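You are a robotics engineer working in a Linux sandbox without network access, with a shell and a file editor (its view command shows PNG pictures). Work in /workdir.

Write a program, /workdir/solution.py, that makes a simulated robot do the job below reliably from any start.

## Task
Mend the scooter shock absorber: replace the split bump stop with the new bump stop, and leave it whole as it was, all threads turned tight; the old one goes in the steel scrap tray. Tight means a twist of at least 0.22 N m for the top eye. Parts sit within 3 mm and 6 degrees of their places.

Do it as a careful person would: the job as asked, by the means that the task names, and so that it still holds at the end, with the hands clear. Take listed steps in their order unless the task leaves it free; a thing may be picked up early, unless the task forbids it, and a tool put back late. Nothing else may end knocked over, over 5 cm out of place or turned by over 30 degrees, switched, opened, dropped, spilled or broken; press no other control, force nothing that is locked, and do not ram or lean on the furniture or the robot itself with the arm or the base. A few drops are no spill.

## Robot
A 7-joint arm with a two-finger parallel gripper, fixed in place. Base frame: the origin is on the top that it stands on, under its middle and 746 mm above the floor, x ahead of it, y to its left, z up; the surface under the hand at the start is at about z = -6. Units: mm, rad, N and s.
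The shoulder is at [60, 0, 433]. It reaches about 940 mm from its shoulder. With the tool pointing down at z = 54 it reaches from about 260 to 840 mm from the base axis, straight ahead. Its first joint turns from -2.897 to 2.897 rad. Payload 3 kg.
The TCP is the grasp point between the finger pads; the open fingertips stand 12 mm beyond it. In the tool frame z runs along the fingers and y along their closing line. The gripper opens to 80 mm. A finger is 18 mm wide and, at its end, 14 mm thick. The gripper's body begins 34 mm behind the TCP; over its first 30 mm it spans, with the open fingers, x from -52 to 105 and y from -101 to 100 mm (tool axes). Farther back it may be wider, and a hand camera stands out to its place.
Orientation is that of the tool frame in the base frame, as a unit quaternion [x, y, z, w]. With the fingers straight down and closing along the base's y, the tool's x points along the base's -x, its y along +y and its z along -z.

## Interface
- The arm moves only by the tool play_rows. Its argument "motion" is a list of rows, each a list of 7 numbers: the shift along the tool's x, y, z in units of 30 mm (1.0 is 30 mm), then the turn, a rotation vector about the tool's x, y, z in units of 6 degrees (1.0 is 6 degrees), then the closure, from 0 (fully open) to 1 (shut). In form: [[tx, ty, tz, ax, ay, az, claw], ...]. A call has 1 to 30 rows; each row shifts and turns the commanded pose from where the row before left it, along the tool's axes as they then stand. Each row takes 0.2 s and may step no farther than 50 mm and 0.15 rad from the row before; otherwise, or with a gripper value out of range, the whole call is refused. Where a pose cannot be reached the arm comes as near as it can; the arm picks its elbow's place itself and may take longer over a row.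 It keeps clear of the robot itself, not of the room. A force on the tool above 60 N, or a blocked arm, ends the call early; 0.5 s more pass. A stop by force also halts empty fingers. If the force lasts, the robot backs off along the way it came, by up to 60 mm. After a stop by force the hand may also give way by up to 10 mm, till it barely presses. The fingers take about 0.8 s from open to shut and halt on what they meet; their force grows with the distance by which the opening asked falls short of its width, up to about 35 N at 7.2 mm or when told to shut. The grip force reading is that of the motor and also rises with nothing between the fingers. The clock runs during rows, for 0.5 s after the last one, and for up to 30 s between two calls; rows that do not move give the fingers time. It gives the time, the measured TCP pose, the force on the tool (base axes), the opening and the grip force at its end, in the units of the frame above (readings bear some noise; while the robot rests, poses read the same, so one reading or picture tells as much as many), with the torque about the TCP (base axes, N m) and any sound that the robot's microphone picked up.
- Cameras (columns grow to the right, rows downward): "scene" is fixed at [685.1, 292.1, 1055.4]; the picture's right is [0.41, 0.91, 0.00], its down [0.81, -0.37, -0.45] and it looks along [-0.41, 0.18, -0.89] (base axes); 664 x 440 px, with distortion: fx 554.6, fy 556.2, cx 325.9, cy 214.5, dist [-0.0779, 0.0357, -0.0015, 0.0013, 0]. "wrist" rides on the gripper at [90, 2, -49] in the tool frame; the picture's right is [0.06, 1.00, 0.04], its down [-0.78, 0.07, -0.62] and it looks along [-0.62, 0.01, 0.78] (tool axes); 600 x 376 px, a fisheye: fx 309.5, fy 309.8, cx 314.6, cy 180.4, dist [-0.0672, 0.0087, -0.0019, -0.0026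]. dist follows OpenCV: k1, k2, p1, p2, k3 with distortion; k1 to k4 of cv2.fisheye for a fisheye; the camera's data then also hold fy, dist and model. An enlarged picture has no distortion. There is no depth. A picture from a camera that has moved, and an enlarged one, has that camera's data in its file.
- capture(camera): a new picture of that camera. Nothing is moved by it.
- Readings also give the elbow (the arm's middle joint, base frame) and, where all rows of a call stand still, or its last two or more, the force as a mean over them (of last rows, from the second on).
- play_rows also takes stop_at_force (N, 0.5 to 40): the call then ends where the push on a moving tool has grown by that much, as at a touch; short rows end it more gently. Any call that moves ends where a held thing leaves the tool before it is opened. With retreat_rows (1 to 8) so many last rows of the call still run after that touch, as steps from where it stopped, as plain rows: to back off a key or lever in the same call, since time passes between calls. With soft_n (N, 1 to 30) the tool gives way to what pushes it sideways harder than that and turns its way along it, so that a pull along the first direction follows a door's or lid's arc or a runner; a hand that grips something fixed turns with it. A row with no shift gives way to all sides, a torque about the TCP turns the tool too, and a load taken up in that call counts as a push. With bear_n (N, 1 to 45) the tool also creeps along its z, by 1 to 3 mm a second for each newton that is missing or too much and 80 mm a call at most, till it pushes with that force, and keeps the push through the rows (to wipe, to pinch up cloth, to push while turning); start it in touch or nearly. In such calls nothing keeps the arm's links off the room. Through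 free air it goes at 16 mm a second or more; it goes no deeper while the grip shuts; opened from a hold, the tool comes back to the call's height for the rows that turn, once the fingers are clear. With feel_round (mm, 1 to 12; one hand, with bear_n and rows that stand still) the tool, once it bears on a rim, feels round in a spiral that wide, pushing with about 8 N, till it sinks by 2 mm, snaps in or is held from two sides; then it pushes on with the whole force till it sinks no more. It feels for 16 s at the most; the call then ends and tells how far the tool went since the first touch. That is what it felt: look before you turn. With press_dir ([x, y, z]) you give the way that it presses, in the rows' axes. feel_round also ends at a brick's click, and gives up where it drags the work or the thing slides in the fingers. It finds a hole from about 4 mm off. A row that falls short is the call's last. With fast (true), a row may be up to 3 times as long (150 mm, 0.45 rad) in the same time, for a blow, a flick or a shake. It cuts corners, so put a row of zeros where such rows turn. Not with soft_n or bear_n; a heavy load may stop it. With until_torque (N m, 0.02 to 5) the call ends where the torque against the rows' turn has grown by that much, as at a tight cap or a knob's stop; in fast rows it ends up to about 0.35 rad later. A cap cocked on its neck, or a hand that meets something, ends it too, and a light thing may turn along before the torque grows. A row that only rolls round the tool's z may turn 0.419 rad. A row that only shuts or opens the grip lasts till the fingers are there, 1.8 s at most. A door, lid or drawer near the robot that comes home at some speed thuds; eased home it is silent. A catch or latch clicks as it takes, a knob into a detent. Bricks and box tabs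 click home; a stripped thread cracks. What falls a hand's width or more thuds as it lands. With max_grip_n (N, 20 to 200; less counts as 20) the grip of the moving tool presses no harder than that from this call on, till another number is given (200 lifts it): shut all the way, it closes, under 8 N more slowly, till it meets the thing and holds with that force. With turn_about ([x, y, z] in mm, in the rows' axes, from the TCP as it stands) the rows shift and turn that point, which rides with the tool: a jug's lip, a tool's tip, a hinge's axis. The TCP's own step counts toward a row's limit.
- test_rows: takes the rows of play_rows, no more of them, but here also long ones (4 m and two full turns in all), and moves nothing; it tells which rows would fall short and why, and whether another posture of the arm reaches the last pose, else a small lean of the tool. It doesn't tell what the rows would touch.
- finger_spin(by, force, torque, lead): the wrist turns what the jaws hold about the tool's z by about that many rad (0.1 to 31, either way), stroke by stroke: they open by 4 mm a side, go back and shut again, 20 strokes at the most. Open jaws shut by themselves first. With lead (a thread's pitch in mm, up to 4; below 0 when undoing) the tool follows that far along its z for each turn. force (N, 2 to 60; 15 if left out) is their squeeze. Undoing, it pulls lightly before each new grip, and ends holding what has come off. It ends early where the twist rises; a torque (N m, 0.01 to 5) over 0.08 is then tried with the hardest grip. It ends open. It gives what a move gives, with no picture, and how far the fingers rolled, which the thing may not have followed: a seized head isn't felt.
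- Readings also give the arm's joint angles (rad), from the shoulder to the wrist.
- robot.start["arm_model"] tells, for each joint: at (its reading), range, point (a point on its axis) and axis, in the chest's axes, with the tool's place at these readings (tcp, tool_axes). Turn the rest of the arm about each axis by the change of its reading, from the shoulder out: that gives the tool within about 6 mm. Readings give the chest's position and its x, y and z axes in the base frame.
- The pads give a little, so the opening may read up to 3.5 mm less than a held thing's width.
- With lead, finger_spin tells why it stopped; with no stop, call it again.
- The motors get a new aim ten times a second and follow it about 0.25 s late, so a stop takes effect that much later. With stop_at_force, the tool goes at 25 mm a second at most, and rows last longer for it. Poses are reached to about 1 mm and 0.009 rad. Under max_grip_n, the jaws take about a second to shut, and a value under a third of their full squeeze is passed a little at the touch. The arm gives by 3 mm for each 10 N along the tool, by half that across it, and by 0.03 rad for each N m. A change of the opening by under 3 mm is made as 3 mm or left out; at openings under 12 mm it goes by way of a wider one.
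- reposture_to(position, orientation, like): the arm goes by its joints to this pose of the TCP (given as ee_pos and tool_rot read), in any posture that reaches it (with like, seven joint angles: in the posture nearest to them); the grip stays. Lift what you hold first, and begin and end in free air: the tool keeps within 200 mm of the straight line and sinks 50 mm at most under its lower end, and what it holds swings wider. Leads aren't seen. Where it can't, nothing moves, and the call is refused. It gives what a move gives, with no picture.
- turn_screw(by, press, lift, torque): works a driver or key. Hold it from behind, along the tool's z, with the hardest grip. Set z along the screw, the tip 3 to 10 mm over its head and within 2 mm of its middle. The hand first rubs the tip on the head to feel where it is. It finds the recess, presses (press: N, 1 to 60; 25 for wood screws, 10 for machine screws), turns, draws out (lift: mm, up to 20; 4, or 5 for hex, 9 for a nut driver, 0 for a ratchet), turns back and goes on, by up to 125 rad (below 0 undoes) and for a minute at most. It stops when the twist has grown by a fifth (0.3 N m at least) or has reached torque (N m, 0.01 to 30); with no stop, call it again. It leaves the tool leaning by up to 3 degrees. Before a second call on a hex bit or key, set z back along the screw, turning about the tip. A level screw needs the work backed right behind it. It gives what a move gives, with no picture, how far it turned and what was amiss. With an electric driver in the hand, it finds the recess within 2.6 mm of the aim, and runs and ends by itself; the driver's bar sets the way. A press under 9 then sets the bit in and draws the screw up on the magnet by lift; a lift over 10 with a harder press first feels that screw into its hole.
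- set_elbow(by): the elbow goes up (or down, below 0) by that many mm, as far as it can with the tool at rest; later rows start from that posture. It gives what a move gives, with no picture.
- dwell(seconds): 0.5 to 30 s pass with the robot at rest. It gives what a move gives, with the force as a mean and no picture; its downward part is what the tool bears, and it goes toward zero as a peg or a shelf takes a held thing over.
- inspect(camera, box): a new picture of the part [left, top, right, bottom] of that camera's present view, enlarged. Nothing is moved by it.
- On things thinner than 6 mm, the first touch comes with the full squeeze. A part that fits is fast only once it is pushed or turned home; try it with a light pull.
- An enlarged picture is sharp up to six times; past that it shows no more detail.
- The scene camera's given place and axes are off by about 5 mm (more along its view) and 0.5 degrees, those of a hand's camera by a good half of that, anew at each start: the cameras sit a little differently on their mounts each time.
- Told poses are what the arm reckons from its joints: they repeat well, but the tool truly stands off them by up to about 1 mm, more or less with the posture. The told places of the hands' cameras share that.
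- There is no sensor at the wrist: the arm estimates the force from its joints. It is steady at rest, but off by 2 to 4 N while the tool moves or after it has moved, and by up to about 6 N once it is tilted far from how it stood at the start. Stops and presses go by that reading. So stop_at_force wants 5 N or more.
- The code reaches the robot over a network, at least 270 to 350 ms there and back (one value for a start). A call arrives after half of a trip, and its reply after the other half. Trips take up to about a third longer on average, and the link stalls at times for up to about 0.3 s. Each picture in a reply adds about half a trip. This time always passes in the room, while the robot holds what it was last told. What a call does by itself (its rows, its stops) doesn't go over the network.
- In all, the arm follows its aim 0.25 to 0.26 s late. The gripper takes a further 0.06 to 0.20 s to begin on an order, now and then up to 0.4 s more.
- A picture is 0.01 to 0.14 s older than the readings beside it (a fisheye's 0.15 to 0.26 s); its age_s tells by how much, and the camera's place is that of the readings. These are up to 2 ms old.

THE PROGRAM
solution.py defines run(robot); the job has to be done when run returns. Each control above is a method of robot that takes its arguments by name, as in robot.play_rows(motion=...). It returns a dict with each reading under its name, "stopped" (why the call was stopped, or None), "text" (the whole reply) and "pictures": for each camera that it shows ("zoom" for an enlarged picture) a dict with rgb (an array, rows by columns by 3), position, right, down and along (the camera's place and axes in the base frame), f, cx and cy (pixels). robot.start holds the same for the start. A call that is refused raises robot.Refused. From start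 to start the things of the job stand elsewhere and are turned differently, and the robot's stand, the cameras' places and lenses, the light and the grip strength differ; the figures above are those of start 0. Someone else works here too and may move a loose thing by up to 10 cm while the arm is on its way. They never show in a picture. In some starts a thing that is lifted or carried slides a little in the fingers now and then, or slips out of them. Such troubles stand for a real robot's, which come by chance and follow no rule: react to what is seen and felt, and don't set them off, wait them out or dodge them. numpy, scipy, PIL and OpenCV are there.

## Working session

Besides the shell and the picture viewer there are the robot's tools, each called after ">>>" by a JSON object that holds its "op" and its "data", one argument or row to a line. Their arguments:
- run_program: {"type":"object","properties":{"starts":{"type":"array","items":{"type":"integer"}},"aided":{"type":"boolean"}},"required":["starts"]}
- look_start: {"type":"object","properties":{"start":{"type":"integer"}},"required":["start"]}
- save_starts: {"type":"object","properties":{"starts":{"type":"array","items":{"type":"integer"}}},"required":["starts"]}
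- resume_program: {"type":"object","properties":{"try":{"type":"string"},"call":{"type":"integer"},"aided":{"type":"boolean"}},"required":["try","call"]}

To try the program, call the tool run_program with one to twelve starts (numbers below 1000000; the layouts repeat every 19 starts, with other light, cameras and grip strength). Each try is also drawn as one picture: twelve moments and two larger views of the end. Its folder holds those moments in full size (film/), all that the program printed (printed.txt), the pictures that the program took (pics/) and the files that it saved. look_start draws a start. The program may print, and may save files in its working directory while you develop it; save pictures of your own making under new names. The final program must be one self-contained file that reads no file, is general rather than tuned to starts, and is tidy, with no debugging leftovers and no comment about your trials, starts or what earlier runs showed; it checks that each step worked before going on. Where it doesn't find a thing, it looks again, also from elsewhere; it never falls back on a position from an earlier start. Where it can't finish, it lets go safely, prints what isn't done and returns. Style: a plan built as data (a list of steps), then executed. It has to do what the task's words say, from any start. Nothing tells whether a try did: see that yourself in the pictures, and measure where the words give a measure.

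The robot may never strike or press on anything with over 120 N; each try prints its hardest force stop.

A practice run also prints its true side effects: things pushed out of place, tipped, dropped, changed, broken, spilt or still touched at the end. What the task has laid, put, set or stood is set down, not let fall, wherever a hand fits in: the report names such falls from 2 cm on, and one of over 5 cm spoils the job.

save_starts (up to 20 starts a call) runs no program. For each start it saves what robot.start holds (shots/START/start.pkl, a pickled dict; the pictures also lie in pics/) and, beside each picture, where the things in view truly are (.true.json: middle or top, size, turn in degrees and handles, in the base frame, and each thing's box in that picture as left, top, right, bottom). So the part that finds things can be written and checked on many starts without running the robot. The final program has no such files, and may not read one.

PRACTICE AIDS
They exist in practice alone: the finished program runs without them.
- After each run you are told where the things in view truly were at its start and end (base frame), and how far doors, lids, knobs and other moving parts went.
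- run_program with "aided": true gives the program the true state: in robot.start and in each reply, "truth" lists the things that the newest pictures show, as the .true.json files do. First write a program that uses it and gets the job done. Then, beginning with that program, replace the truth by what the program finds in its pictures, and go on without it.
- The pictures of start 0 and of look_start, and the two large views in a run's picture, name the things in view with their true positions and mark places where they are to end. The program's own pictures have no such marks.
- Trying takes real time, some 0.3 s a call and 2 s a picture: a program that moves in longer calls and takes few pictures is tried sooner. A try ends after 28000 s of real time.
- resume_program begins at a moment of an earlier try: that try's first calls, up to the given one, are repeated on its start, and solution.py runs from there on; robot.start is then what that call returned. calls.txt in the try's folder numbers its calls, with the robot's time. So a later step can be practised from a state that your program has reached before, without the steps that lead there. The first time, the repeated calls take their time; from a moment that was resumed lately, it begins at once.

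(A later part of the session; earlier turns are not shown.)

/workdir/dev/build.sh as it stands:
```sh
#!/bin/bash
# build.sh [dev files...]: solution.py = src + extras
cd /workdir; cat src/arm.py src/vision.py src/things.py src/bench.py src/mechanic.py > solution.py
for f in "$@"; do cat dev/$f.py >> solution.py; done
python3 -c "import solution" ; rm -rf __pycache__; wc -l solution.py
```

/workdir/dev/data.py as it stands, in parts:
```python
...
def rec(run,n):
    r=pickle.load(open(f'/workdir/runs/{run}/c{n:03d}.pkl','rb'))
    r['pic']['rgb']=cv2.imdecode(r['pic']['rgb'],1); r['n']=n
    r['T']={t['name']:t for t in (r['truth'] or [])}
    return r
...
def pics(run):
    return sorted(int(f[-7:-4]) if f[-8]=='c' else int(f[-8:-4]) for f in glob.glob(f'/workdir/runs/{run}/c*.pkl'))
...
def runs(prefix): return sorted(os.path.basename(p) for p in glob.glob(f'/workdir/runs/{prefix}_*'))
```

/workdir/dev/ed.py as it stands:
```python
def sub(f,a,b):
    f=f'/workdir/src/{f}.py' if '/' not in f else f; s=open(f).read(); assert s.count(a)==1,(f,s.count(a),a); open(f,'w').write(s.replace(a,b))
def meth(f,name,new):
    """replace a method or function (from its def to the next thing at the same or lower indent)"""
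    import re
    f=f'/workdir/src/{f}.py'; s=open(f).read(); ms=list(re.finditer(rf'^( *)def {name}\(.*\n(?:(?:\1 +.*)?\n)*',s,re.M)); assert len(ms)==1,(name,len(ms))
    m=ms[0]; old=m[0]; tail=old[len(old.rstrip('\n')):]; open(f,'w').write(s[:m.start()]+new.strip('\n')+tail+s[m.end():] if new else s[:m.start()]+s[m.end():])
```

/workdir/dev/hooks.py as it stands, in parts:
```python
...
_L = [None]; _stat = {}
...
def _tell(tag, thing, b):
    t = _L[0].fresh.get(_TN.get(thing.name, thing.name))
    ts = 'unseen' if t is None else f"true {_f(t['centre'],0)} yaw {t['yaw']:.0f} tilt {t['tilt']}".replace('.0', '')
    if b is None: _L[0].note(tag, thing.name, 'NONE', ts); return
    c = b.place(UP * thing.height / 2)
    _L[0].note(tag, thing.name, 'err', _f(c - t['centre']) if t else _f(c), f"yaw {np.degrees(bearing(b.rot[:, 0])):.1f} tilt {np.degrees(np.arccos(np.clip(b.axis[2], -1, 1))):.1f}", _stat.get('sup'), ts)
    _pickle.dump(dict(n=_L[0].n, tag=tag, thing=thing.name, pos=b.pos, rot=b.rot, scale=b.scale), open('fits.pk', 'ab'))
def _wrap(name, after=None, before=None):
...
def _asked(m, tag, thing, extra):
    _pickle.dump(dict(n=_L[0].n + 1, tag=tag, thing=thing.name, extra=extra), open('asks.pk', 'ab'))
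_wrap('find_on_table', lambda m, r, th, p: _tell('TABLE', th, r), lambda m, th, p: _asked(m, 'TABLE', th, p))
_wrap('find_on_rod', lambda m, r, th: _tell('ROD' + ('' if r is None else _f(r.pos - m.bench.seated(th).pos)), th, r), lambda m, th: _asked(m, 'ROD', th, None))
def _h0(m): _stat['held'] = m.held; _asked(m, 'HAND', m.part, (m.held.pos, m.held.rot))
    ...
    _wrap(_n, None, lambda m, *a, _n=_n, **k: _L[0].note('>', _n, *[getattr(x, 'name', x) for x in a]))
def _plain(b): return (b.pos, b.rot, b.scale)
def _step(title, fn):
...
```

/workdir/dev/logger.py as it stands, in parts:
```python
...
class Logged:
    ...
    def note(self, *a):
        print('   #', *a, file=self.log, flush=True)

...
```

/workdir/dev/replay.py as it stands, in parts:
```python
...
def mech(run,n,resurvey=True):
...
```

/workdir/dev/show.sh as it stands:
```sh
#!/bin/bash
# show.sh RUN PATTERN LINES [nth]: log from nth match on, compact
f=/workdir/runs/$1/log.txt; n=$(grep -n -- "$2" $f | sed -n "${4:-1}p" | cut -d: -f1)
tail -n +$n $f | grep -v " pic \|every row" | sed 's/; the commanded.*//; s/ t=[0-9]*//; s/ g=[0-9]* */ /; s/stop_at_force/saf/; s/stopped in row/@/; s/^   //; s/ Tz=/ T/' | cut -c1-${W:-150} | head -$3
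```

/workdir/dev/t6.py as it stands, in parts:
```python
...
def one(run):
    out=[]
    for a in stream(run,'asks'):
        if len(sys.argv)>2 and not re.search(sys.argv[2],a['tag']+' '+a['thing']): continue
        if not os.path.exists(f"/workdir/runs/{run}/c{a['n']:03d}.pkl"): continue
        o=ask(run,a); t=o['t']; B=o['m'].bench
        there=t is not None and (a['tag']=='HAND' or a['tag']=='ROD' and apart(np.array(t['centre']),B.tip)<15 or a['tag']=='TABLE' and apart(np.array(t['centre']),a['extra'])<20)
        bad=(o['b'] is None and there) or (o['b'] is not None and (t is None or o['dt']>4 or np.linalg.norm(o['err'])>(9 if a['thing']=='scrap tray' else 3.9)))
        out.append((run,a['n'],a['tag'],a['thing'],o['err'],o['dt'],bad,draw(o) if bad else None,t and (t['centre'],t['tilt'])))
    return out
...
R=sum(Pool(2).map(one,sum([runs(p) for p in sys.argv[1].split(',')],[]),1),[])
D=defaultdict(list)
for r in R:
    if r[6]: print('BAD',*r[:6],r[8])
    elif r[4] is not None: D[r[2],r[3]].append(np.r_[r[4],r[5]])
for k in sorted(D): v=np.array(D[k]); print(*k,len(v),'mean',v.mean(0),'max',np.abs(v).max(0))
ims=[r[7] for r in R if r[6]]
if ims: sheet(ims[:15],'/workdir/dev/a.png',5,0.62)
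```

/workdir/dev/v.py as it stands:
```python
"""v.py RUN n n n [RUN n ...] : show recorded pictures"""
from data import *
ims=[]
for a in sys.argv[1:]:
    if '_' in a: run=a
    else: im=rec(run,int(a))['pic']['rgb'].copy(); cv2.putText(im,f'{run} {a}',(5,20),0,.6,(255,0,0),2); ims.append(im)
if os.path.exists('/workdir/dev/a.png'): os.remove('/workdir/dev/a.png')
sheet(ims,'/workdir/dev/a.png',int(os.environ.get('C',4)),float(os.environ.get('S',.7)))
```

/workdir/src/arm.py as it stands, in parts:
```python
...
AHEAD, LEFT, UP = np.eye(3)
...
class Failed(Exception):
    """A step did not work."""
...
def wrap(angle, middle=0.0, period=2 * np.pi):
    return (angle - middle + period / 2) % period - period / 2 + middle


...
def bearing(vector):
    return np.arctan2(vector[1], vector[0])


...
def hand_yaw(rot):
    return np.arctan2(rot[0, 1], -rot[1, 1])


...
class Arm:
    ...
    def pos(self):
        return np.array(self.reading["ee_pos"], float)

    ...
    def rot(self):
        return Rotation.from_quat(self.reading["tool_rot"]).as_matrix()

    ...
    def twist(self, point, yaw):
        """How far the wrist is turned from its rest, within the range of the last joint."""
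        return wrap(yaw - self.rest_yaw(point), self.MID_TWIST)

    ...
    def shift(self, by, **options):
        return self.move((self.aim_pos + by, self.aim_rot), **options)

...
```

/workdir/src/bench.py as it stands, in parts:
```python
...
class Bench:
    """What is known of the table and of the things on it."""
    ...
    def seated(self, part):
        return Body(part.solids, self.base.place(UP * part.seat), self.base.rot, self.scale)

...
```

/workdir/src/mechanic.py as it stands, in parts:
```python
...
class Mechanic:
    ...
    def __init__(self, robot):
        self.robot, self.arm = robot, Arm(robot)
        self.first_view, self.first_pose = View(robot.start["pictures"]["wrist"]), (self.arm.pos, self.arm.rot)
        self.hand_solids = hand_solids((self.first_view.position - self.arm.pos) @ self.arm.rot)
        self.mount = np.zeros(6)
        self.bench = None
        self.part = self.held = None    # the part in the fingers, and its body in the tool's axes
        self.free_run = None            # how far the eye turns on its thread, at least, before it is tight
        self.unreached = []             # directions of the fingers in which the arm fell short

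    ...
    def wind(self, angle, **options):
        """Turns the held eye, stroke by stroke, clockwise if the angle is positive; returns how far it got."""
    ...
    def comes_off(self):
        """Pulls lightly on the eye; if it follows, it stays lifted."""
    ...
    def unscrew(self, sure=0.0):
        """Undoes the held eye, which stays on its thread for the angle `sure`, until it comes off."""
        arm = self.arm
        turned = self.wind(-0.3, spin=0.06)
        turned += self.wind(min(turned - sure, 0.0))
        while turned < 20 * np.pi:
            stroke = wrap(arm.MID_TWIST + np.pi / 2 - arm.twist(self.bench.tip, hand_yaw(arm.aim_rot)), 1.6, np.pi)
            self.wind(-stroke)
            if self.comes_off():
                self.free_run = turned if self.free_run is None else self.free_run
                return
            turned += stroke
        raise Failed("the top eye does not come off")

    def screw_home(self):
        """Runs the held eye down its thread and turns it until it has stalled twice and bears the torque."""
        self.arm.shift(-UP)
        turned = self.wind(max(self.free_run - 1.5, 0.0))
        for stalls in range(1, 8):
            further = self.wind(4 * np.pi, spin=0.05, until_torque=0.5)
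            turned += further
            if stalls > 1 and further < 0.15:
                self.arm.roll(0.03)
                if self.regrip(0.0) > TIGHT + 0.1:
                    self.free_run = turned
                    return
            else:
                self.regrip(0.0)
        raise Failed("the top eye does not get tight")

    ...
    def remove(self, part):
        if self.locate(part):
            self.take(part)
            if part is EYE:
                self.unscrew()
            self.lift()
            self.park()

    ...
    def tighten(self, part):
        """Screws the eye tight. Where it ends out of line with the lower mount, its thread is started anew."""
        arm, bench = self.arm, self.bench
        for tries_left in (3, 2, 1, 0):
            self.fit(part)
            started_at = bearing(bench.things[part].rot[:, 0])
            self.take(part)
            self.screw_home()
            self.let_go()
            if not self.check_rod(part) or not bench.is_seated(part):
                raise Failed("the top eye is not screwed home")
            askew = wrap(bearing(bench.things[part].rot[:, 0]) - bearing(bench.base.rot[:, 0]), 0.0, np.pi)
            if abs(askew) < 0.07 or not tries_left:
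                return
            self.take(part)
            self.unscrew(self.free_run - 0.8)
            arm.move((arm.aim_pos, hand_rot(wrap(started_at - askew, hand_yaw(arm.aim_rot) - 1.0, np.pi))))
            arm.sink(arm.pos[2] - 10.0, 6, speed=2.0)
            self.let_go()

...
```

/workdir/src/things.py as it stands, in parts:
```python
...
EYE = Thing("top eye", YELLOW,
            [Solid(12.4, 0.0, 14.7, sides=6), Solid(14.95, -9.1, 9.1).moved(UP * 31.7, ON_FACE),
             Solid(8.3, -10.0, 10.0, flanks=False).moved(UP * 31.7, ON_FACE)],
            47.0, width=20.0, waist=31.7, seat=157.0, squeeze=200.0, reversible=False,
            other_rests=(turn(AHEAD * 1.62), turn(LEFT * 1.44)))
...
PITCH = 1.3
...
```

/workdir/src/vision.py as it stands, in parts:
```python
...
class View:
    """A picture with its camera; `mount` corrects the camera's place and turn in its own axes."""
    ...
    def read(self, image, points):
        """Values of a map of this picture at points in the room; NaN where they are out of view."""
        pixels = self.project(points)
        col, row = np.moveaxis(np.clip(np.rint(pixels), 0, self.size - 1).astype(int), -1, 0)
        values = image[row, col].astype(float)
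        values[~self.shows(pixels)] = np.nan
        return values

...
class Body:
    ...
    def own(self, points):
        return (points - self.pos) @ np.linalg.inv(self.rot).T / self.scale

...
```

```bash
cd /workdir/dev && python3 - <<'E'
from ed import *
M='mechanic'
sub(M,"self.free_run = None            #","self.free_run = 0.0             #")
sub(M,"                    self.free_run = turned\n                    return\n","                    return\n")
sub(M,"        turned = self.wind(max(self.free_run - 1.5, 0.0))\n","        self.wind(max(self.free_run - 1.2, 0.0))\n")
sub(M,"            turned += further\n","")
sub(M,"self.unscrew(self.free_run - 0.8)","self.unscrew()")
meth(M,'unscrew','''
    def unscrew(self):
        """Undoes the held eye until it comes off."""
        arm = self.arm
        turned = self.wind(-0.3, spin=0.06)
        turned += self.wind(min(turned - self.free_run, 0.0))
        while turned < 20 * np.pi:
            stroke = wrap(arm.MID_TWIST + np.pi / 2 - arm.twist(self.bench.tip, hand_yaw(arm.aim_rot)), 1.6, np.pi)
            self.wind(-stroke)
            if self.comes_off():
                self.free_run = self.free_run or turned
                return
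            turned += stroke
        raise Failed("the top eye does not come off")
''')
sub(M,'''        self.arm.shift(-UP)
        self.wind(max(self.free_run - 1.2, 0.0))
''','''        gap = self.bench.things[EYE].pos[2] - self.bench.seated(EYE).pos[2]
        self.arm.shift(-UP)
        self.wind(np.clip((gap - 1.0) / PITCH * 2 * np.pi, 0.0, max(self.free_run - 1.2, 0.0)))
''')
H='/workdir/dev/hooks.py'
sub(H,"lambda m, r, th: _tell('ROD'","lambda m, r, th, u: _tell('ROD'")
sub(H,"lambda m, th: _asked(m, 'ROD', th, None)","lambda m, th, u: _asked(m, 'ROD', th, u)")
sub(H,"def _plain(b)","_wrap('regrip', lambda m, r, a: a or _L[0].note('BORNE', round(r, 2), 'yaw', round(np.degrees(hand_yaw(m.arm.rot)), 1)))\ndef _plain(b)")
E
cat > t9.py <<'E'
from replay import *
for run in runs(sys.argv[1]):
    m,r=mech(run,pics(run)[12]); rs=[rec(run,k) for k in pics(run)[:3]]; T={}
    for r in rs: T.update(r['T'])
    B=Bench(m.bench.base,m.bench.things[EYE],[View(r['pic'],m.mount) for r in rs])
    print(run,round(np.degrees(wrap(bearing(B.leaflet.rot[:,0])-np.radians(T['leaflet']['yaw'])))),B.leaflet.own(np.array(T['leaflet']['centre'])),T['leaflet']['size'])
E
python3 t9.py 012; cd ..; dev/build.sh logger hooks
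```

```text
012_start0 -1 [ 13.1 173.4  -4.7] [439.0, 201.0, 277.0]
012_start1 1 [  1.6 162.8  -7.8] [407.0, 187.0, 257.0]
012_start14 -1 [ -9.6 164.   -4.5] [416.0, 191.0, 263.0]
012_start16 2 [  0.6 177.1  -4.9] [444.0, 204.0, 281.0]
012_start2 2 [ -4.7 165.3  -7.3] [410.0, 188.0, 259.0]
012_start3 -1 [ -1.7 168.9  -3.8] [427.0, 196.0, 270.0]
012_start4 0 [ -2.4 169.2  -2.2] [430.0, 197.0, 272.0]
012_start8 -1 [ -9.2 162.8  -4.3] [411.0, 188.0, 260.0]
1414 solution.py
```

>>> {"op": "run_program", "data": {
  "starts": [0,1,2,5,7,10,11,12,13,15,17,18],
  "aided": true
}}

```text
start 0: the program ran to its end; ended at 610 s after 315 calls; force stops 0; side effects: none; picture: runs/013_start0/film.png
truly, at the start (base frame, mm): spring seat middle [219.0, 372.0, 61.0], turned 49.0 degrees; new bump stop middle [250.0, 476.0, 3.0], turned 123.0 degrees; dust sleeve middle [219.0, 372.0, 101.0], turned 49.0 degrees; coil spring middle [219.0, 372.0, 106.0], turned 49.0 degrees; top plate middle [219.0, 372.0, 151.0], turned 49.0 degrees; top eye middle [219.0, 372.0, 181.0], turned 49.0 degrees; scrap top [381.0, 664.0, -3.0], turned 31.0 degrees
truly, at the end (base frame, mm): spring seat middle [219.0, 372.0, 61.0], turned 49.0 degrees; steel stop ring middle [219.0, 372.0, 126.0], turned 36.0 degrees; dust sleeve middle [219.0, 372.0, 101.0], turned 44.0 degrees; coil spring middle [219.0, 372.0, 106.0], turned 52.0 degrees; top plate middle [361.0, 391.0, 0.0], turned 26.0 degrees; top eye middle [342.0, 296.0, 18.0], turned -135.0 degrees; split bump stop middle [382.0, 671.0, 7.0], turned 41.0 degrees; scrap top [382.0, 665.0, -3.0], turned 31.0 degrees; leaflet middle [80.0, 530.0, 132.0], turned 47.0 degrees; steel scrap tray middle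 [382.0, 665.0, 6.0], turned 31.0 degrees
fit the top plate: the hand has no room or no reach there
fit the top plate: the hand has no room or no reach there
fit the top plate: the hand has no room or no reach there
fit the top plate: the hand has no room or no reach there
fit the top plate: the hand has no room or no reach there
fit the top plate: the hand has no room or no reach there
Not done: fit the top plate; screw the top eye on tight; take the hand clear

start 1: the program ran to its end; ended at 1478 s after 763 calls; force stops 0; side effects: none; picture: runs/013_start1/film.png
truly, at the start (base frame, mm): spring seat middle [259.0, 435.0, 66.0], turned 40.0 degrees; new bump stop middle [359.0, 384.0, 8.0], turned 151.0 degrees; dust sleeve middle [259.0, 435.0, 107.0], turned 40.0 degrees; coil spring middle [259.0, 435.0, 111.0], turned 40.0 degrees; top plate middle [259.0, 435.0, 157.0], turned 40.0 degrees; top eye middle [259.0, 435.0, 188.0], turned 79.0 degrees; scrap top [382.0, 715.0, 2.0], turned 38.0 degrees
truly, at the end (base frame, mm): spring seat middle [259.0, 435.0, 66.0], turned 40.0 degrees; dust sleeve middle [258.0, 434.0, 107.0], turned 47.0 degrees; coil spring middle [259.0, 434.0, 111.0], turned 44.0 degrees; top plate middle [259.0, 435.0, 157.0], turned 38.0 degrees; top eye middle [259.0, 435.0, 187.0], turned 51.0 degrees; split bump stop middle [386.0, 720.0, 12.0], turned 38.0 degrees; scrap top [382.0, 715.0, 2.0], turned 38.0 degrees; leaflet middle [34.0, 516.0, 127.0], turned 53.0 degrees
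The shock absorber is mended.

start 2: the program ran to its end; ended at 1169 s after 603 calls; force stops 0; side effects: none; picture: runs/013_start2/film.png
truly, at the start (base frame, mm): spring seat middle [175.0, 371.0, 56.0], turned 41.0 degrees; new bump stop middle [276.0, 514.0, 1.0], turned 111.0 degrees; dust sleeve middle [175.0, 371.0, 94.0], turned 41.0 degrees; coil spring middle [175.0, 371.0, 97.0], turned 41.0 degrees; top plate middle [175.0, 371.0, 140.0], turned 41.0 degrees; top eye middle [175.0, 371.0, 169.0], turned -79.0 degrees; scrap top [320.0, 384.0, -3.0], turned 63.0 degrees
truly, at the end (base frame, mm): spring seat middle [175.0, 371.0, 56.0], turned 41.0 degrees; dust sleeve middle [175.0, 370.0, 94.0], turned 45.0 degrees; coil spring middle [174.0, 369.0, 97.0], turned 45.0 degrees; top plate middle [175.0, 371.0, 140.0], turned 103.0 degrees; top eye middle [175.0, 371.0, 168.0], turned 41.0 degrees; split bump stop middle [318.0, 381.0, 5.0], turned -38.0 degrees; scrap top [320.0, 384.0, -3.0], turned 63.0 degrees; leaflet middle [29.0, 490.0, 122.0], turned 42.0 degrees; steel scrap tray middle [320.0, 384.0, 5.0], turned 63.0 degrees
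put the split bump stop in the scrap tray: the split bump stop does not come free
The shock absorber is mended.

start 5: the program ran to its end; ended at 1430 s after 750 calls; force stops 0; side effects: none; picture: runs/013_start5/film.png
truly, at the start (base frame, mm): spring seat middle [303.0, 276.0, 55.0], turned 39.0 degrees; new bump stop middle [434.0, 443.0, -1.0], turned -39.0 degrees; coil spring middle [303.0, 276.0, 97.0], turned 39.0 degrees; top plate middle [303.0, 276.0, 140.0], turned 39.0 degrees; top eye middle [303.0, 276.0, 169.0], turned 39.0 degrees; scrap top [532.0, 336.0, -6.0], turned 9.0 degrees
truly, at the end (base frame, mm): spring seat middle [303.0, 276.0, 55.0], turned 39.0 degrees; coil spring middle [304.0, 276.0, 97.0], turned 46.0 degrees; top plate middle [303.0, 276.0, 140.0], turned 32.0 degrees; top eye middle [303.0, 276.0, 169.0], turned -136.0 degrees; split bump stop middle [541.0, 346.0, 3.0], turned 20.0 degrees; scrap top [532.0, 337.0, -6.0], turned 9.0 degrees; leaflet middle [57.0, 404.0, 131.0], turned 39.0 degrees; steel scrap tray middle [532.0, 337.0, 2.0], turned 9.0 degrees
The shock absorber is mended.

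start 7: the program ran to its end; ended at 1018 s after 511 calls; force stops 0; side effects: none; picture: runs/013_start7/film.png
truly, at the start (base frame, mm): spring seat middle [196.0, 340.0, 56.0], turned 43.0 degrees; new bump stop middle [445.0, 502.0, 4.0], turned -142.0 degrees; coil spring middle [196.0, 340.0, 97.0], turned 43.0 degrees; top plate middle [196.0, 340.0, 139.0], turned 43.0 degrees; top eye middle [196.0, 340.0, 167.0], turned 27.0 degrees; scrap top [294.0, 271.0, -1.0], turned 54.0 degrees; leaflet middle [119.0, 591.0, 123.0], turned 41.0 degrees; steel scrap tray middle [294.0, 271.0, 7.0], turned 54.0 degrees
truly, at the end (base frame, mm): spring seat middle [196.0, 341.0, 56.0], turned 43.0 degrees; coil spring middle [197.0, 340.0, 97.0], turned 43.0 degrees; top plate middle [196.0, 341.0, 138.0], turned 36.0 degrees; top eye middle [196.0, 340.0, 166.0], turned 43.0 degrees; split bump stop middle [295.0, 283.0, 7.0], turned 62.0 degrees; scrap top [294.0, 271.0, -1.0], turned 54.0 degrees; steel scrap tray middle [294.0, 271.0, 7.0], turned 54.0 degrees; leaflet middle [119.0, 591.0, 123.0], turned 41.0 degrees
The shock absorber is mended.

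start 10: the program ran to its end; ended at 281 s after 155 calls; force stops 0; side effects: none; picture: runs/013_start10/film.png
truly, at the start (base frame, mm): spring seat middle [146.0, 421.0, 57.0], turned 51.0 degrees; new bump stop middle [99.0, 514.0, 3.0], turned -153.0 degrees; dust sleeve middle [146.0, 421.0, 95.0], turned 51.0 degrees; coil spring middle [146.0, 421.0, 99.0], turned 51.0 degrees; top plate middle [146.0, 421.0, 141.0], turned 51.0 degrees; top eye middle [146.0, 421.0, 169.0], turned 51.0 degrees; scrap top [228.0, 568.0, -2.0], turned -173.0 degrees; leaflet middle [-89.0, 622.0, 130.0], turned 39.0 degrees; steel scrap tray middle [228.0, 568.0, 6.0], turned -173.0 degrees
truly, at the end (base frame, mm): spring seat middle [146.0, 421.0, 57.0], turned 51.0 degrees; new bump stop middle [99.0, 514.0, 3.0], turned -153.0 degrees; dust sleeve middle [146.0, 421.0, 95.0], turned 51.0 degrees; coil spring middle [146.0, 421.0, 99.0], turned 51.0 degrees; top plate middle [146.0, 421.0, 141.0], turned 51.0 degrees; top eye middle [146.0, 421.0, 169.0], turned 51.0 degrees; scrap top [228.0, 568.0, -2.0], turned -173.0 degrees; steel scrap tray middle [228.0, 568.0, 6.0], turned -173.0 degrees
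find the scrap tray and the new bump stop: the new bump stop was not found
find the scrap tray and the new bump stop: the new bump stop was not found
find the scrap tray and the new bump stop: the new bump stop was not found
find the scrap tray and the new bump stop: the new bump stop was not found
find the scrap tray and the new bump stop: the new bump stop was not found
find the scrap tray and the new bump stop: the new bump stop was not found
Not done: find the scrap tray and the new bump stop; unscrew the top eye; take off the top plate; take off the coil spring; take off the dust sleeve; take off the stop ring; put the split bump stop in the scrap tray; fit the new bump stop; fit the stop ring; fit the dust sleeve; fit the coil spring; fit the top plate; screw the top eye on tight; take the hand clear

start 11: the program ran to its end; ended at 480 s after 273 calls; force stops 0; side effects: none; picture: runs/013_start11/film.png
truly, at the start (base frame, mm): spring seat middle [308.0, 398.0, 54.0], turned 42.0 degrees; new bump stop middle [455.0, 569.0, 1.0], turned -102.0 degrees; dust sleeve middle [308.0, 398.0, 91.0], turned 42.0 degrees; coil spring middle [308.0, 398.0, 95.0], turned 42.0 degrees; top plate middle [308.0, 398.0, 136.0], turned 42.0 degrees; top eye middle [308.0, 398.0, 163.0], turned 42.0 degrees; scrap top [522.0, 509.0, -4.0], turned -45.0 degrees; leaflet middle [178.0, 672.0, 128.0], turned 52.0 degrees
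truly, at the end (base frame, mm): spring seat middle [308.0, 398.0, 54.0], turned 42.0 degrees; new bump stop middle [308.0, 398.0, 100.0], turned -121.0 degrees; steel stop ring middle [414.0, 296.0, -3.0], turned 29.0 degrees; dust sleeve middle [326.0, 545.0, 25.0], turned 45.0 degrees; coil spring middle [453.0, 380.0, 28.0], turned 29.0 degrees; top plate middle [165.0, 379.0, -2.0], turned 60.0 degrees; top eye middle [329.0, 255.0, 14.0], turned -135.0 degrees; split bump stop middle [530.0, 512.0, 5.0], turned 14.0 degrees; scrap top [522.0, 509.0, -4.0], turned -45.0 degrees; leaflet middle [178.0, 672.0, 128.0], turned 52.0 degrees; steel scrap tray middle [522.0, 509.0, 5.0], turned -45.0 degrees
fit the stop ring: the hand has no room or no reach there
fit the stop ring: the hand has no room or no reach there
fit the stop ring: the hand has no room or no reach there
fit the stop ring: the hand has no room or no reach there
fit the stop ring: the hand has no room or no reach there
fit the stop ring: the hand has no room or no reach there
Not done: fit the stop ring; fit the dust sleeve; fit the coil spring; fit the top plate; screw the top eye on tight; take the hand clear

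start 12: the program ran to its end; ended at 1625 s after 848 calls; force stops 0; side effects: none; picture: runs/013_start12/film.png
truly, at the start (base frame, mm): spring seat middle [299.0, 352.0, 54.0], turned 41.0 degrees; new bump stop middle [434.0, 483.0, 1.0], turned -74.0 degrees; dust sleeve middle [299.0, 352.0, 92.0], turned 41.0 degrees; coil spring middle [299.0, 352.0, 95.0], turned 41.0 degrees; top plate middle [299.0, 352.0, 137.0], turned 41.0 degrees; top eye middle [299.0, 352.0, 165.0], turned 41.0 degrees; scrap top [473.0, 409.0, -4.0], turned 41.0 degrees
truly, at the end (base frame, mm): spring seat middle [300.0, 352.0, 54.0], turned 43.0 degrees; coil spring middle [297.0, 351.0, 95.0], turned 38.0 degrees; top plate middle [299.0, 351.0, 137.0], turned 93.0 degrees; top eye middle [299.0, 352.0, 165.0], turned 31.0 degrees; split bump stop middle [480.0, 410.0, 4.0], turned 14.0 degrees; scrap top [473.0, 409.0, -4.0], turned 41.0 degrees; leaflet middle [46.0, 467.0, 115.0], turned 51.0 degrees; steel scrap tray middle [473.0, 409.0, 4.0], turned 41.0 degrees
The shock absorber is mended.

start 13: the program ran to its end; ended at 409 s after 220 calls; force stops 0; side effects: none; picture: runs/013_start13/film.png
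truly, at the start (base frame, mm): spring seat middle [320.0, 455.0, 55.0], turned 43.0 degrees; new bump stop middle [223.0, 361.0, 2.0], turned -1.0 degrees; dust sleeve middle [320.0, 455.0, 92.0], turned 43.0 degrees; coil spring middle [320.0, 455.0, 95.0], turned 43.0 degrees; top plate middle [320.0, 455.0, 137.0], turned 43.0 degrees; top eye middle [320.0, 455.0, 165.0], turned 170.0 degrees; scrap top [438.0, 600.0, -2.0], turned -104.0 degrees; fork oil bottle cap middle [-340.0, 373.0, 154.0], turned 92.0 degrees
truly, at the end (base frame, mm): spring seat middle [320.0, 455.0, 55.0], turned 43.0 degrees; new bump stop middle [320.0, 454.0, 101.0], turned -11.0 degrees; steel stop ring middle [307.0, 264.0, -2.0], turned 28.0 degrees; dust sleeve middle [476.0, 475.0, 26.0], turned 28.0 degrees; coil spring middle [300.0, 600.0, 30.0], turned 58.0 degrees; top plate middle [379.0, 324.0, -1.0], turned 28.0 degrees; top eye middle [448.0, 387.0, 16.0], turned 45.0 degrees; split bump stop middle [442.0, 606.0, 6.0], turned 43.0 degrees; scrap top [439.0, 601.0, -2.0], turned -104.0 degrees; steel scrap tray middle [439.0, 601.0, 6.0], turned -104.0 degrees; leaflet middle [135.0, 682.0, 128.0], turned 51.0 degrees
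fit the stop ring: the hand has no room or no reach there
fit the stop ring: the hand has no room or no reach there
fit the stop ring: the hand has no room or no reach there
fit the stop ring: the hand has no room or no reach there
fit the stop ring: the hand has no room or no reach there
fit the stop ring: the hand has no room or no reach there
Not done: fit the stop ring; fit the dust sleeve; fit the coil spring; fit the top plate; screw the top eye on tight; take the hand clear

start 15: the program ran to its end; ended at 701 s after 389 calls; force stops 0; side effects: none; picture: runs/013_start15/film.png
truly, at the start (base frame, mm): spring seat middle [156.0, 461.0, 65.0], turned 46.0 degrees; new bump stop middle [161.0, 577.0, 6.0], turned -152.0 degrees; coil spring middle [156.0, 461.0, 110.0], turned 46.0 degrees; top plate middle [156.0, 461.0, 156.0], turned 46.0 degrees; top eye middle [156.0, 461.0, 186.0], turned 46.0 degrees; scrap top [384.0, 424.0, 0.0], turned -178.0 degrees; steel scrap tray middle [384.0, 424.0, 8.0], turned -178.0 degrees
truly, at the end (base frame, mm): spring seat middle [157.0, 461.0, 65.0], turned 46.0 degrees; new bump stop middle [156.0, 461.0, 116.0], turned -139.0 degrees; steel stop ring middle [157.0, 461.0, 131.0], turned 65.0 degrees; coil spring middle [155.0, 462.0, 110.0], turned 42.0 degrees; top plate middle [156.0, 461.0, 156.0], turned 47.0 degrees; top eye middle [286.0, 529.0, 21.0], turned -105.0 degrees; split bump stop middle [392.0, 434.0, 10.0], turned 22.0 degrees; scrap top [384.0, 425.0, 0.0], turned -178.0 degrees; leaflet middle [10.0, 685.0, 125.0], turned 67.0 degrees
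take off the top plate: the top plate was not found
fit the top plate: the hand has no room or no reach there
fit the top plate: the hand has no room or no reach there
fit the top plate: the hand has no room or no reach there
fit the top plate: the hand has no room or no reach there
fit the top plate: the hand has no room or no reach there
fit the top plate: the hand has no room or no reach there
Not done: fit the top plate; screw the top eye on tight; take the hand clear

start 17: the program ran to its end; ended at 1529 s after 803 calls; force stops 0; side effects: none; picture: runs/013_start17/film.png
truly, at the start (base frame, mm): spring seat middle [361.0, 333.0, 66.0], turned 40.0 degrees; new bump stop middle [543.0, 405.0, 7.0], turned 171.0 degrees; coil spring middle [361.0, 333.0, 110.0], turned 40.0 degrees; top plate middle [361.0, 333.0, 156.0], turned 40.0 degrees; top eye middle [361.0, 333.0, 186.0], turned -108.0 degrees; scrap top [604.0, 475.0, 2.0], turned 151.0 degrees; leaflet middle [230.0, 492.0, 125.0], turned 59.0 degrees
truly, at the end (base frame, mm): spring seat middle [361.0, 333.0, 65.0], turned 40.0 degrees; coil spring middle [361.0, 334.0, 110.0], turned 40.0 degrees; top plate middle [362.0, 333.0, 155.0], turned 48.0 degrees; top eye middle [361.0, 333.0, 185.0], turned 43.0 degrees; split bump stop middle [613.0, 478.0, 11.0], turned 19.0 degrees; scrap top [605.0, 475.0, 2.0], turned 151.0 degrees; leaflet middle [230.0, 492.0, 125.0], turned 59.0 degrees; steel scrap tray middle [605.0, 475.0, 10.0], turned 151.0 degrees
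The shock absorber is mended.

start 18: the program ran to its end; ended at 584 s after 311 calls; force stops 0; side effects: none; picture: runs/013_start18/film.png
truly, at the start (base frame, mm): spring seat middle [292.0, 449.0, 65.0], turned 41.0 degrees; new bump stop middle [521.0, 495.0, 6.0], turned -148.0 degrees; dust sleeve middle [292.0, 449.0, 106.0], turned 41.0 degrees; coil spring middle [292.0, 449.0, 110.0], turned 41.0 degrees; top plate middle [292.0, 449.0, 157.0], turned 41.0 degrees; top eye middle [292.0, 449.0, 187.0], turned 41.0 degrees; scrap top [391.0, 613.0, 0.0], turned -64.0 degrees
truly, at the end (base frame, mm): spring seat middle [293.0, 449.0, 65.0], turned 41.0 degrees; steel stop ring middle [292.0, 449.0, 131.0], turned 42.0 degrees; dust sleeve middle [292.0, 449.0, 106.0], turned 68.0 degrees; coil spring middle [293.0, 449.0, 110.0], turned 42.0 degrees; top plate middle [385.0, 335.0, 2.0], turned 24.0 degrees; top eye middle [256.0, 308.0, 21.0], turned -120.0 degrees; split bump stop middle [392.0, 622.0, 10.0], turned 41.0 degrees; scrap top [391.0, 614.0, 0.0], turned -64.0 degrees; steel scrap tray middle [391.0, 614.0, 8.0], turned -64.0 degrees; leaflet middle [95.0, 648.0, 123.0], turned 34.0 degrees
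take off the dust sleeve: the part slipped out of the fingers
fit the top plate: the hand has no room or no reach there
fit the top plate: the hand has no room or no reach there
fit the top plate: the hand has no room or no reach there
fit the top plate: the hand has no room or no reach there
fit the top plate: the hand has no room or no reach there
fit the top plate: the hand has no room or no reach there
Not done: fit the top plate; screw the top eye on tight; take the hand clear
```

```bash
cd /workdir
for s in 0 11 13; do W=170 dev/show.sh 013_start$s "FAILED in choose" 1 >/dev/null; grep -B4 -m1 "FAILED in choose" runs/013_start$s/log.txt | grep "#" | cut -c1-160; grep "SURVEY err" runs/013_start$s/log.txt; done; echo; grep "#" runs/013_start15/log.txt | sed -n 1,28p | cut -c1-160; echo; grep "#" runs/013_start10/log.txt | sed -n 1,12p | cut -c1-160; echo;  W=170 dev/show.sh 013_start2 "STEP put the split" 34
```

```text
   # ROD[-0.2,0.0,-0.2] coil spring err [-0.8,-0.3,-0.6] yaw 45.5 tilt 0.0 (0.97, 0.87) true [219,372,106] yaw 52 tilt 0
   # STEP fit the top plate call 303 free_run 27.806940541150706
   # > take top plate
   # FAILED in choose the hand has no room or no reach there
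   # SURVEY err xy [-0.6,-0.4] level 0.6 plate -0.3 yaw 49.0 leaflet [7.0,173.0,-5.0] -1.0
   # ROD[-0.1,-0.5,0.0] new bump stop err [0.2,0.1,0.2] yaw 41.4 tilt 0.1 (0.8, 1.0) true [308,398,100] yaw -121 tilt 0
   # STEP fit the stop ring call 261 free_run 27.78488964752508
   # > take steel stop ring
   # FAILED in choose the hand has no room or no reach there
   # SURVEY err xy [0.3,0.4] level -0.0 plate -0.4 yaw 42.0 leaflet [-17.0,170.0,-3.0] 0.0
   # ROD[-0.1,-0.5,-2.0] new bump stop err [0.2,0.4,-0.8] yaw 42.2 tilt 0.1 (0.79, 1.0) true [320,454,101] yaw -11 tilt 0
   # STEP fit the stop ring call 208 free_run 16.149149228953004
   # > take steel stop ring
   # FAILED in choose the hand has no room or no reach there
   # SURVEY err xy [0.2,-0.1] level 1.0 plate 0.7 yaw 43.0 leaflet [-4.0,168.0,-6.0] -1.0

   # STEP survey the absorber and the table call 0 free_run 0.0
   # SURVEY tip [156.3,460.9,178.1] level -3.4 scale 1.0505 yaw 45.6 tilt [-0.0014,0.001] mount [-0.548,-0.537,6.567,0.003,-0.001,0.001]
   # SURVEY err xy [0.3,-0.1] level 0.6 plate -0.5 yaw 46.0 leaflet [2.0,165.0,-10.0] -1.0
   # STEP find the scrap tray and the new bump stop call 21 free_run 0.0
   # > take_stock scrap tray new bump stop
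   # TABLE scrap tray err [380.9,424.2,8.1] yaw 2.0 tilt 0.0 (0.8, 1.0) unseen
   # TABLE new bump stop NONE true [161,577,6] yaw -152 tilt 0
   # TABLE new bump stop NONE true [161,577,6] yaw -152 tilt 0
   # TABLE new bump stop NONE true [161,577,6] yaw -152 tilt 0
   # TABLE new bump stop NONE true [161,577,6] yaw -152 tilt 0
   # TABLE new bump stop NONE true [161,577,6] yaw -152 tilt 0
   # TABLE new bump stop NONE true [161,577,6] yaw -152 tilt 0
   # TABLE new bump stop NONE true [161,577,6] yaw -152 tilt 0
   # TABLE new bump stop NONE true [161,577,6] yaw -152 tilt 0
   # TABLE new bump stop NONE true [161,577,6] yaw -152 tilt 0
   # TABLE new bump stop err [0.2,-0.4,0.2] yaw -0.4 tilt 0.0 (0.68, 0.98) true [161,577,6] yaw -152 tilt 0
   # STEP unscrew the top eye call 42 free_run 0.0
   # ROD[0.2,-0.1,-0.1] top eye err [0.4,0.0,0.1] yaw -134.9 tilt 0.4 (0.99, 0.86) true [156,461,186] yaw 46 tilt 0
   # > take top eye
   # CHOSE [156.4,461.1,194.9] twist -0.58 lean 0.0 open 46 room 132
   # > unscrew
   # > lift
   # > park
   # CHOSE [284.6,529.3,34.0] twist 0.14 lean -0.0 open 41 room 24
   # HAND[-0.6,0.5,0.2]2.7 top eye err [0.2,-1.1,0.2] yaw -104.8 tilt 2.5 (0.92, 0.95) true [286,529,50] yaw -105 tilt 0
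   # > let_go
   # TABLE top eye err [-0.0,-0.5,0.6] yaw 74.0 tilt 0.0 (0.94, 0.97) true [286,529,21] yaw -105 tilt 0
   # STEP take off the top plate call 115 free_run 21.786006315995714

   # STEP survey the absorber and the table call 0 free_run 0.0
   # SURVEY tip [145.9,422.2,162.3] level -5.3 scale 0.9704 yaw 51.3 tilt [-0.002,-0.0016] mount [-1.98,-0.801,0.291,0.003,-0.0,0.002]
   # SURVEY err xy [-0.1,1.2] level 0.7 plate -0.1 yaw 51.0 leaflet [-0.0,171.0,-6.0] 1.0
   # STEP find the scrap tray and the new bump stop call 21 free_run 0.0
   # > take_stock scrap tray new bump stop
   # TABLE scrap tray err [0.8,0.3,0.1] yaw 7.3 tilt 0.0 (1.0, 1.0) true [228,568,6] yaw -173 tilt 0
   # TABLE new bump stop NONE true [99,514,3] yaw -153 tilt 0
   # TABLE new bump stop NONE true [99,514,3] yaw -153 tilt 0
   # TABLE new bump stop NONE true [99,514,3] yaw -153 tilt 0
   # TABLE new bump stop NONE true [99,514,3] yaw -153 tilt 0
   # TABLE new bump stop NONE true [99,514,3] yaw -153 tilt 0
   # FAILED in take_stock the new bump stop was not found

# STEP put the split bump stop in the scrap tray call 189 free_run 23.84432796070307
190 [21] p=[175.2,372.7,203.3] y=-107.4 tl=0.1 F=[-0.6,0.4,0.3] T0.01 w=37.9 
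# ROD[-0.5,0.4,-0.6] split bump stop err [-0.1,1.3,0.0] yaw 40.9 tilt 0.1 (0.91, 0.92) true [175,371,103] yaw 41 tilt 0
# > take split bump stop
# CHOSE [174.9,372.3,107.5] twist 0.0 lean 0.7 open 44 room 51
193 [13] p=[175.4,372.3,184.8] y=-107.7 tl=40.3 F=[-1.3,0.5,0.1] T0.15 w=43.9 
194 [14] saf=10 p=[174.9,372.6,122.7] y=-107.7 tl=40.3 F=[-2.5,1.0,-1.0] T0.24 w=43.9 
195 [3] saf=10 p=[174.5,372.9,116.6] y=-106.5 tl=39.9 F=[-2.0,0.8,-0.9] T0.21 w=43.9 
196 [3] saf=10 p=[175.2,372.0,111.3] y=-107.2 tl=40.2 F=[-0.9,-0.2,-0.9] T0.15 w=43.9 
197 [2] saf=10 p=[175.0,371.8,107.0] y=-107.2 tl=40.2 F=[-1.0,-0.2,-0.6] T0.17 w=43.9 
198 [1] max_grip_n=20.0 p=[174.3,372.4,107.0] y=-107.1 tl=40.0 F=[-4.8,1.0,-0.5] T0.14 w=22.9 
# > lift
199 [16] saf=25 p=[174.2,372.5,108.9] y=-107.1 tl=40.1 F=[-1.3,-1.3,3.1] T0.07 w=22.5 @ 3: touch
# FAILED in lift the split bump stop does not come free
# STEPFAIL put the split bump stop in the scrap tray the split bump stop does not come free
# > recover
# > lift
200 [16] saf=25 p=[174.9,372.1,180.4] y=-107.3 tl=40.2 F=[-1.3,0.5,-1.1] T0.03 w=22.5 
# > park
201 test_rows [27] would fall short: row 21, 22, 23, 24, 25, 26, 27 (row 21: the arm is stretched; short by 0.0 mm and 0.122 rad; no clear posture reaches the last pose f
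202 test_rows [27] would fall short: row 21, 22, 23, 24, 25, 26, 27 (row 21: the arm is stretched; short by 2.0 mm and 0.07 rad; no clear posture reaches the last pose fr
203 test_rows [27] would fall short: row 21, 22, 23, 24, 25, 26, 27 (row 21: joint 3 at its end (1 is at the shoulder); short by 2.0 mm and 0.07 rad; no clear posture rea
# CHOSE [463.4,423.7,9.1] twist -0.55 lean 0.7 open 42 room 21
205 [30] p=[462.8,423.8,200.6] y=-165.1 tl=39.9 F=[2.1,-0.8,-1.8] T-0.1 w=22.5 
206 [10] p=[462.7,423.0,32.1] y=-165.1 tl=39.9 F=[0.8,1.1,-1.5] T0.01 w=22.5 
# HAND[-1.2,-0.5,0.9]0.6 split bump stop err [0.1,0.7,1.3] yaw -17.1 tilt 0.8 (0.83, 0.88) true [463,422,26] yaw -21 tilt 0
208 [6] p=[462.3,423.7,14.7] y=-165.2 tl=40.3 F=[1.9,0.1,-2.0] T-0.19 w=22.5 
209 [10] saf=5 p=[462.4,423.5,9.1] y=-165.2 tl=40.3 F=[1.5,-0.1,-0.3] T-0.06 w=22.5 @ 5: touch
# > let_go
210 [1] p=[462.3,423.7,9.2] y=-165.2 tl=40.3 F=[1.6,0.0,-0.8] T-0.06 w=38.5 
211 [4] p=[462.2,423.5,37.4] y=-165.2 tl=40.3 F=[2.5,0.1,-1.7] T-0.08 w=38.5 
212 [6] p=[462.1,422.8,58.1] y=-165.2 tl=40.0 F=[1.5,0.0,-1.3] T-0.14 w=38.5 
# TABLE split bump stop err [-0.1,1.3,0.9] yaw -1.9 tilt 0.0 (0.9, 0.92) true [463,422,1] yaw -21 tilt 0
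214 [1] p=[462.0,422.8,58.0] y=-165.2 tl=40.0 F=[1.5,0.1,-1.3] T-0.14 w=44.5 
```

```bash
cd /workdir && for s in 1 2 5 7 12 17; do echo == $s $(grep -o "yaw [-0-9.]* tilt \[" runs/013_start$s/log.txt | head -1) $(grep -m1 "STEP screw" runs/013_start$s/log.txt | grep -o "free_run ....."); W=200 dev/show.sh 013_start$s "STEP screw the top" 1500 | grep "# ROD\|BORNE\|torque grew" | sed 's/.*y=\([-0-9.]*\) .*F=\(\S*\) T\(\S*\).*/   stop \1 T\3/; s/# ROD\[.*,\(.*\)\] top eye err \S* yaw \(\S*\).*/\nROD z\1 yaw \2/; s/# BORNE/B/; s/ yaw \S*$/&/' | tr '\n' ' ' | sed 's/ROD z\([2-9]\)/\nROD z\1/g; s/  */ /g'; echo; done
```

```text
== 1 yaw 41.5 tilt [ free_run 14.66
 
ROD z4.1 yaw 66.0 stop -3.0 T-0.49 B -0.41 yaw -2.5 stop -4.6 T-0.3 B 0.22 yaw -5.0 stop -10.0 T-0.19 B 0.46 yaw -10.0 ROD z-0.9 yaw 169.5 
ROD z3.9 yaw 119.3 stop -124.9 T-0.2 B -0.18 yaw -124.5 stop -128.7 T-0.12 B 0.44 yaw -129.4 ROD z-1.5 yaw 51.8 
ROD z3.9 yaw 100.3 stop -158.0 T-0.26 B -0.27 yaw -158.0 stop -158.2 T0.12 B 0.71 yaw -159.3 ROD z-0.8 yaw -159.1 
ROD z3.8 yaw 121.4 stop -127.5 T-0.16 B -0.13 yaw -127.2 stop -128.6 T-0.36 B 0.6 yaw -129.3 ROD z-1.0 yaw 50.7 
== 2 yaw 41.1 tilt [ free_run 23.84
 
ROD z5.3 yaw 72.6 stop 14.0 T-0.27 B -0.2 yaw 14.4 stop 4.7 T0.04 B 0.12 yaw 4.8 stop 3.8 T-0.26 B 0.44 yaw 3.2 ROD z0.3 yaw -176.4 
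ROD z5.9 yaw 110.9 stop -131.1 T-0.42 B -0.3 yaw -130.8 stop -139.3 T-0.53 B 0.34 yaw -140.0 ROD z-0.3 yaw -140.1 
== 5 yaw 40.6 tilt [ free_run 18.21
 
ROD z4.4 yaw 49.1 stop -85.9 T-0.4 B -0.38 yaw -85.7 stop -97.5 T0.29 B 0.4 yaw -97.5 stop -98.4 T-0.4 B 0.32 yaw -99.0 stop -99.7 T-0.24 B 0.43 yaw -100.2 ROD z0.4 yaw 80.9 
ROD z4.4 yaw -170.6 stop -147.2 T-0.41 B -0.44 yaw -147.0 stop -153.5 T-0.12 B 0.44 yaw -154.5 ROD z0.1 yaw -153.6 
ROD z4.1 yaw -155.5 stop -111.5 T-0.04 B 0.13 yaw -111.3 stop -121.3 T-0.18 B -0.02 yaw -121.0 stop -122.8 T-0.58 B 0.54 yaw -122.9 ROD z0.4 yaw 57.7 
ROD z4.3 yaw -171.8 stop -132.2 T-0.54 B -0.45 yaw -131.7 stop -133.0 T-0.39 B 0.24 yaw -133.8 stop -135.7 T-0.72 B 0.86 yaw -136.7 ROD z1.0 yaw 43.9 
== 7 yaw 43.4 tilt [ free_run 15.63
 
ROD z4.0 yaw 68.1 stop 11.5 T-0.15 B -0.07 yaw 11.9 stop 8.4 T-0.31 B 0.58 yaw 7.7 ROD z-0.1 yaw -172.2 
ROD z4.5 yaw 104.7 stop -134.2 T-0.3 B -0.33 yaw -134.0 stop -136.6 T-0.5 B 0.56 yaw -137.2 ROD z-0.2 yaw -137.6 
== 12 yaw 40.2 tilt [ free_run 27.77
 
ROD z5.9 yaw 55.5 stop -27.2 T-0.29 B -0.35 yaw -26.8 stop -28.2 T-0.25 B 0.51 yaw -29.0 ROD z0.2 yaw 151.2 
ROD z5.9 yaw 125.0 stop -135.3 T-0.28 B -0.52 yaw -135.0 stop -145.9 T0.44 B 0.26 yaw -145.6 stop -147.0 T-0.5 B -0.09 yaw -147.1 stop -153.9 T0.66 B 0.5 yaw -155.3 ROD z0.4 yaw -154.9 
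ROD z6.1 yaw 139.8 stop -121.4 T-0.08 B -0.06 yaw -121.3 stop -123.6 T-0.17 B 0.61 yaw -124.1 ROD z0.3 yaw 56.1 
ROD z5.7 yaw 124.3 stop -134.4 T-0.23 B -0.34 yaw -134.2 stop -148.2 T0.02 B 0.05 yaw -147.8 stop -149.0 T-0.03 B 0.44 yaw -149.5 ROD z0.3 yaw -149.6 
== 17 yaw 40.3 tilt [ free_run 20.76
 
ROD z6.4 yaw 48.6 stop -24.7 T0.07 B -0.03 yaw -24.6 stop -35.5 T-0.32 B -0.52 yaw -34.8 stop -36.7 T-0.34 B 0.4 yaw -36.9 ROD z0.3 yaw 143.1 
ROD z6.4 yaw 126.7 stop -132.4 T-0.14 B -0.2 yaw -131.9 stop -138.9 T-0.31 B 0.27 yaw -139.7 stop -147.7 T0.24 B 0.92 yaw -149.0 ROD z0.4 yaw -148.0 
ROD z6.0 yaw 134.9 stop -125.9 T0.04 B -0.11 yaw -125.7 stop -128.0 T-0.22 B 0.46 yaw -128.6 ROD z-0.2 yaw 51.8 
ROD z5.5 yaw 124.2 stop -135.3 T-0.16 B -0.35 yaw -135.1 stop -136.8 T0.14 B 0.57 yaw -137.1 ROD z-0.0 yaw 42.9 
```

```bash
cd /workdir/dev; export OMP_NUM_THREADS=1 OPENBLAS_NUM_THREADS=1; python3 - <<'E'
s=open('t6.py').read()
s=s.replace("for r in R:\n","seen=set()\nfor i,r in enumerate(R):\n    if r[6] and sum(q[6] and q[0]==r[0] and q[2:4]==r[2:4] for q in R[:i])>=2: R[i]=r=(*r[:7],None,r[8]); continue\n")
s=s.replace("ims=[r[7] for r in R if r[6]]","ims=[r[7] for r in R if r[7] is not None]").replace("(9 if a['thing']=='scrap tray' else 3.9)","(9 if a['thing'] in('scrap tray','split bump stop') else 3.9)")
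open('t6.py','w').write(s)
E
rm -f a.png; python3 t6.py 013 | cut -c1-130
```

```text
BAD 013_start10 25 TABLE new bump stop None None ([99.0, 514.0, 3.0], 0)
BAD 013_start10 30 TABLE new bump stop None None ([99.0, 514.0, 3.0], 0)
BAD 013_start11 208 TABLE split bump stop None None ([530.0, 512.0, 5.0], 0)
BAD 013_start15 24 TABLE scrap tray None None None
BAD 013_start15 25 TABLE new bump stop None None ([161.0, 577.0, 6.0], 0)
BAD 013_start15 30 TABLE new bump stop None None ([161.0, 577.0, 6.0], 0)
BAD 013_start15 109 HAND top eye [ 1.5 -0.   0.3] 5.244355563911205 ([286.0, 529.0, 50.0], 0)
BAD 013_start15 120 TABLE scrap tray None None None
BAD 013_start15 151 ROD top plate None None ([156.0, 461.0, 156.0], 0)
BAD 013_start15 377 TABLE top plate [ 37.5  21.  134.2] 89.99999999999999 ([156.0, 461.0, 156.0], 0)
BAD 013_start17 25 TABLE new bump stop [1.4 2.1 3.5] 8.537736462515939e-07 ([543.0, 405.0, 7.0], 0)
BAD 013_start7 24 TABLE scrap tray None None None
HAND coil spring 20 mean [-0.   0.2  0.6  0.3] max [1.9 1.  2.  0.7]
HAND dust sleeve 19 mean [0.  0.  0.3 0.3] max [1.  1.1 1.4 0.8]
HAND new bump stop 11 mean [ 0.4 -0.1  0.4  0.2] max [1.  0.8 1.5 0.8]
HAND split bump stop 1 mean [-0.3  0.6 -1.3  0.8] max [0.3 0.6 1.3 0.8]
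HAND steel stop ring 20 mean [0.2 0.1 0.3 0.4] max [1.4 1.4 1.6 0.9]
HAND top eye 16 mean [-0.   0.  -0.   0.8] max [2.1 1.1 1.4 3.4]
HAND top plate 18 mean [-0.7  0.1  0.6  1.3] max [3.2 0.8 1.6 2.1]
ROD coil spring 20 mean [0.1 0.  0.5 0.2] max [2.2 1.2 2.  1.2]
ROD dust sleeve 20 mean [ 0.1 -0.   0.5  0.1] max [1.8 1.  2.  0.3]
ROD new bump stop 11 mean [0.1 0.  0.4 0.2] max [1.3 1.1 1.2 0.9]
ROD split bump stop 11 mean [-0.1 -0.1  0.6  0.2] max [1.4 1.2 1.4 0.4]
ROD steel stop ring 20 mean [-0.1  0.   0.7  0.3] max [1.2 0.8 2.2 0.8]
ROD top eye 51 mean [-0.  -0.1 -0.1  0.3] max [1.6 0.9 1.2 0.7]
ROD top plate 18 mean [-0.1  0.   0.4  0.3] max [1.2 1.2 1.6 0.7]
TABLE coil spring 23 mean [ 0.2 -0.1  0.6  0. ] max [3.  1.4 2.1 0. ]
TABLE dust sleeve 22 mean [-0.  -0.1  0.6  0. ] max [3.6 1.5 2.2 0. ]
TABLE new bump stop 26 mean [ 0.3 -0.   0.1  0. ] max [3.4 1.5 2.2 0. ]
TABLE scrap tray 30 mean [0.5 0.2 0.8 0. ] max [7.4 4.9 3.9 0. ]
TABLE split bump stop 15 mean [-0.9 -0.3  1.8  0. ] max [5.  1.5 5.1 0. ]
TABLE steel stop ring 22 mean [-0.1  0.1  0.7  0. ] max [1.6 2.5 2.3 0. ]
TABLE top eye 22 mean [ 0.1 -0.1  0.1  0. ] max [3.4 1.1 2.1 0. ]
TABLE top plate 20 mean [0.1 0.1 0.5 0. ] max [3.2 2.2 2.3 0. ]
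```

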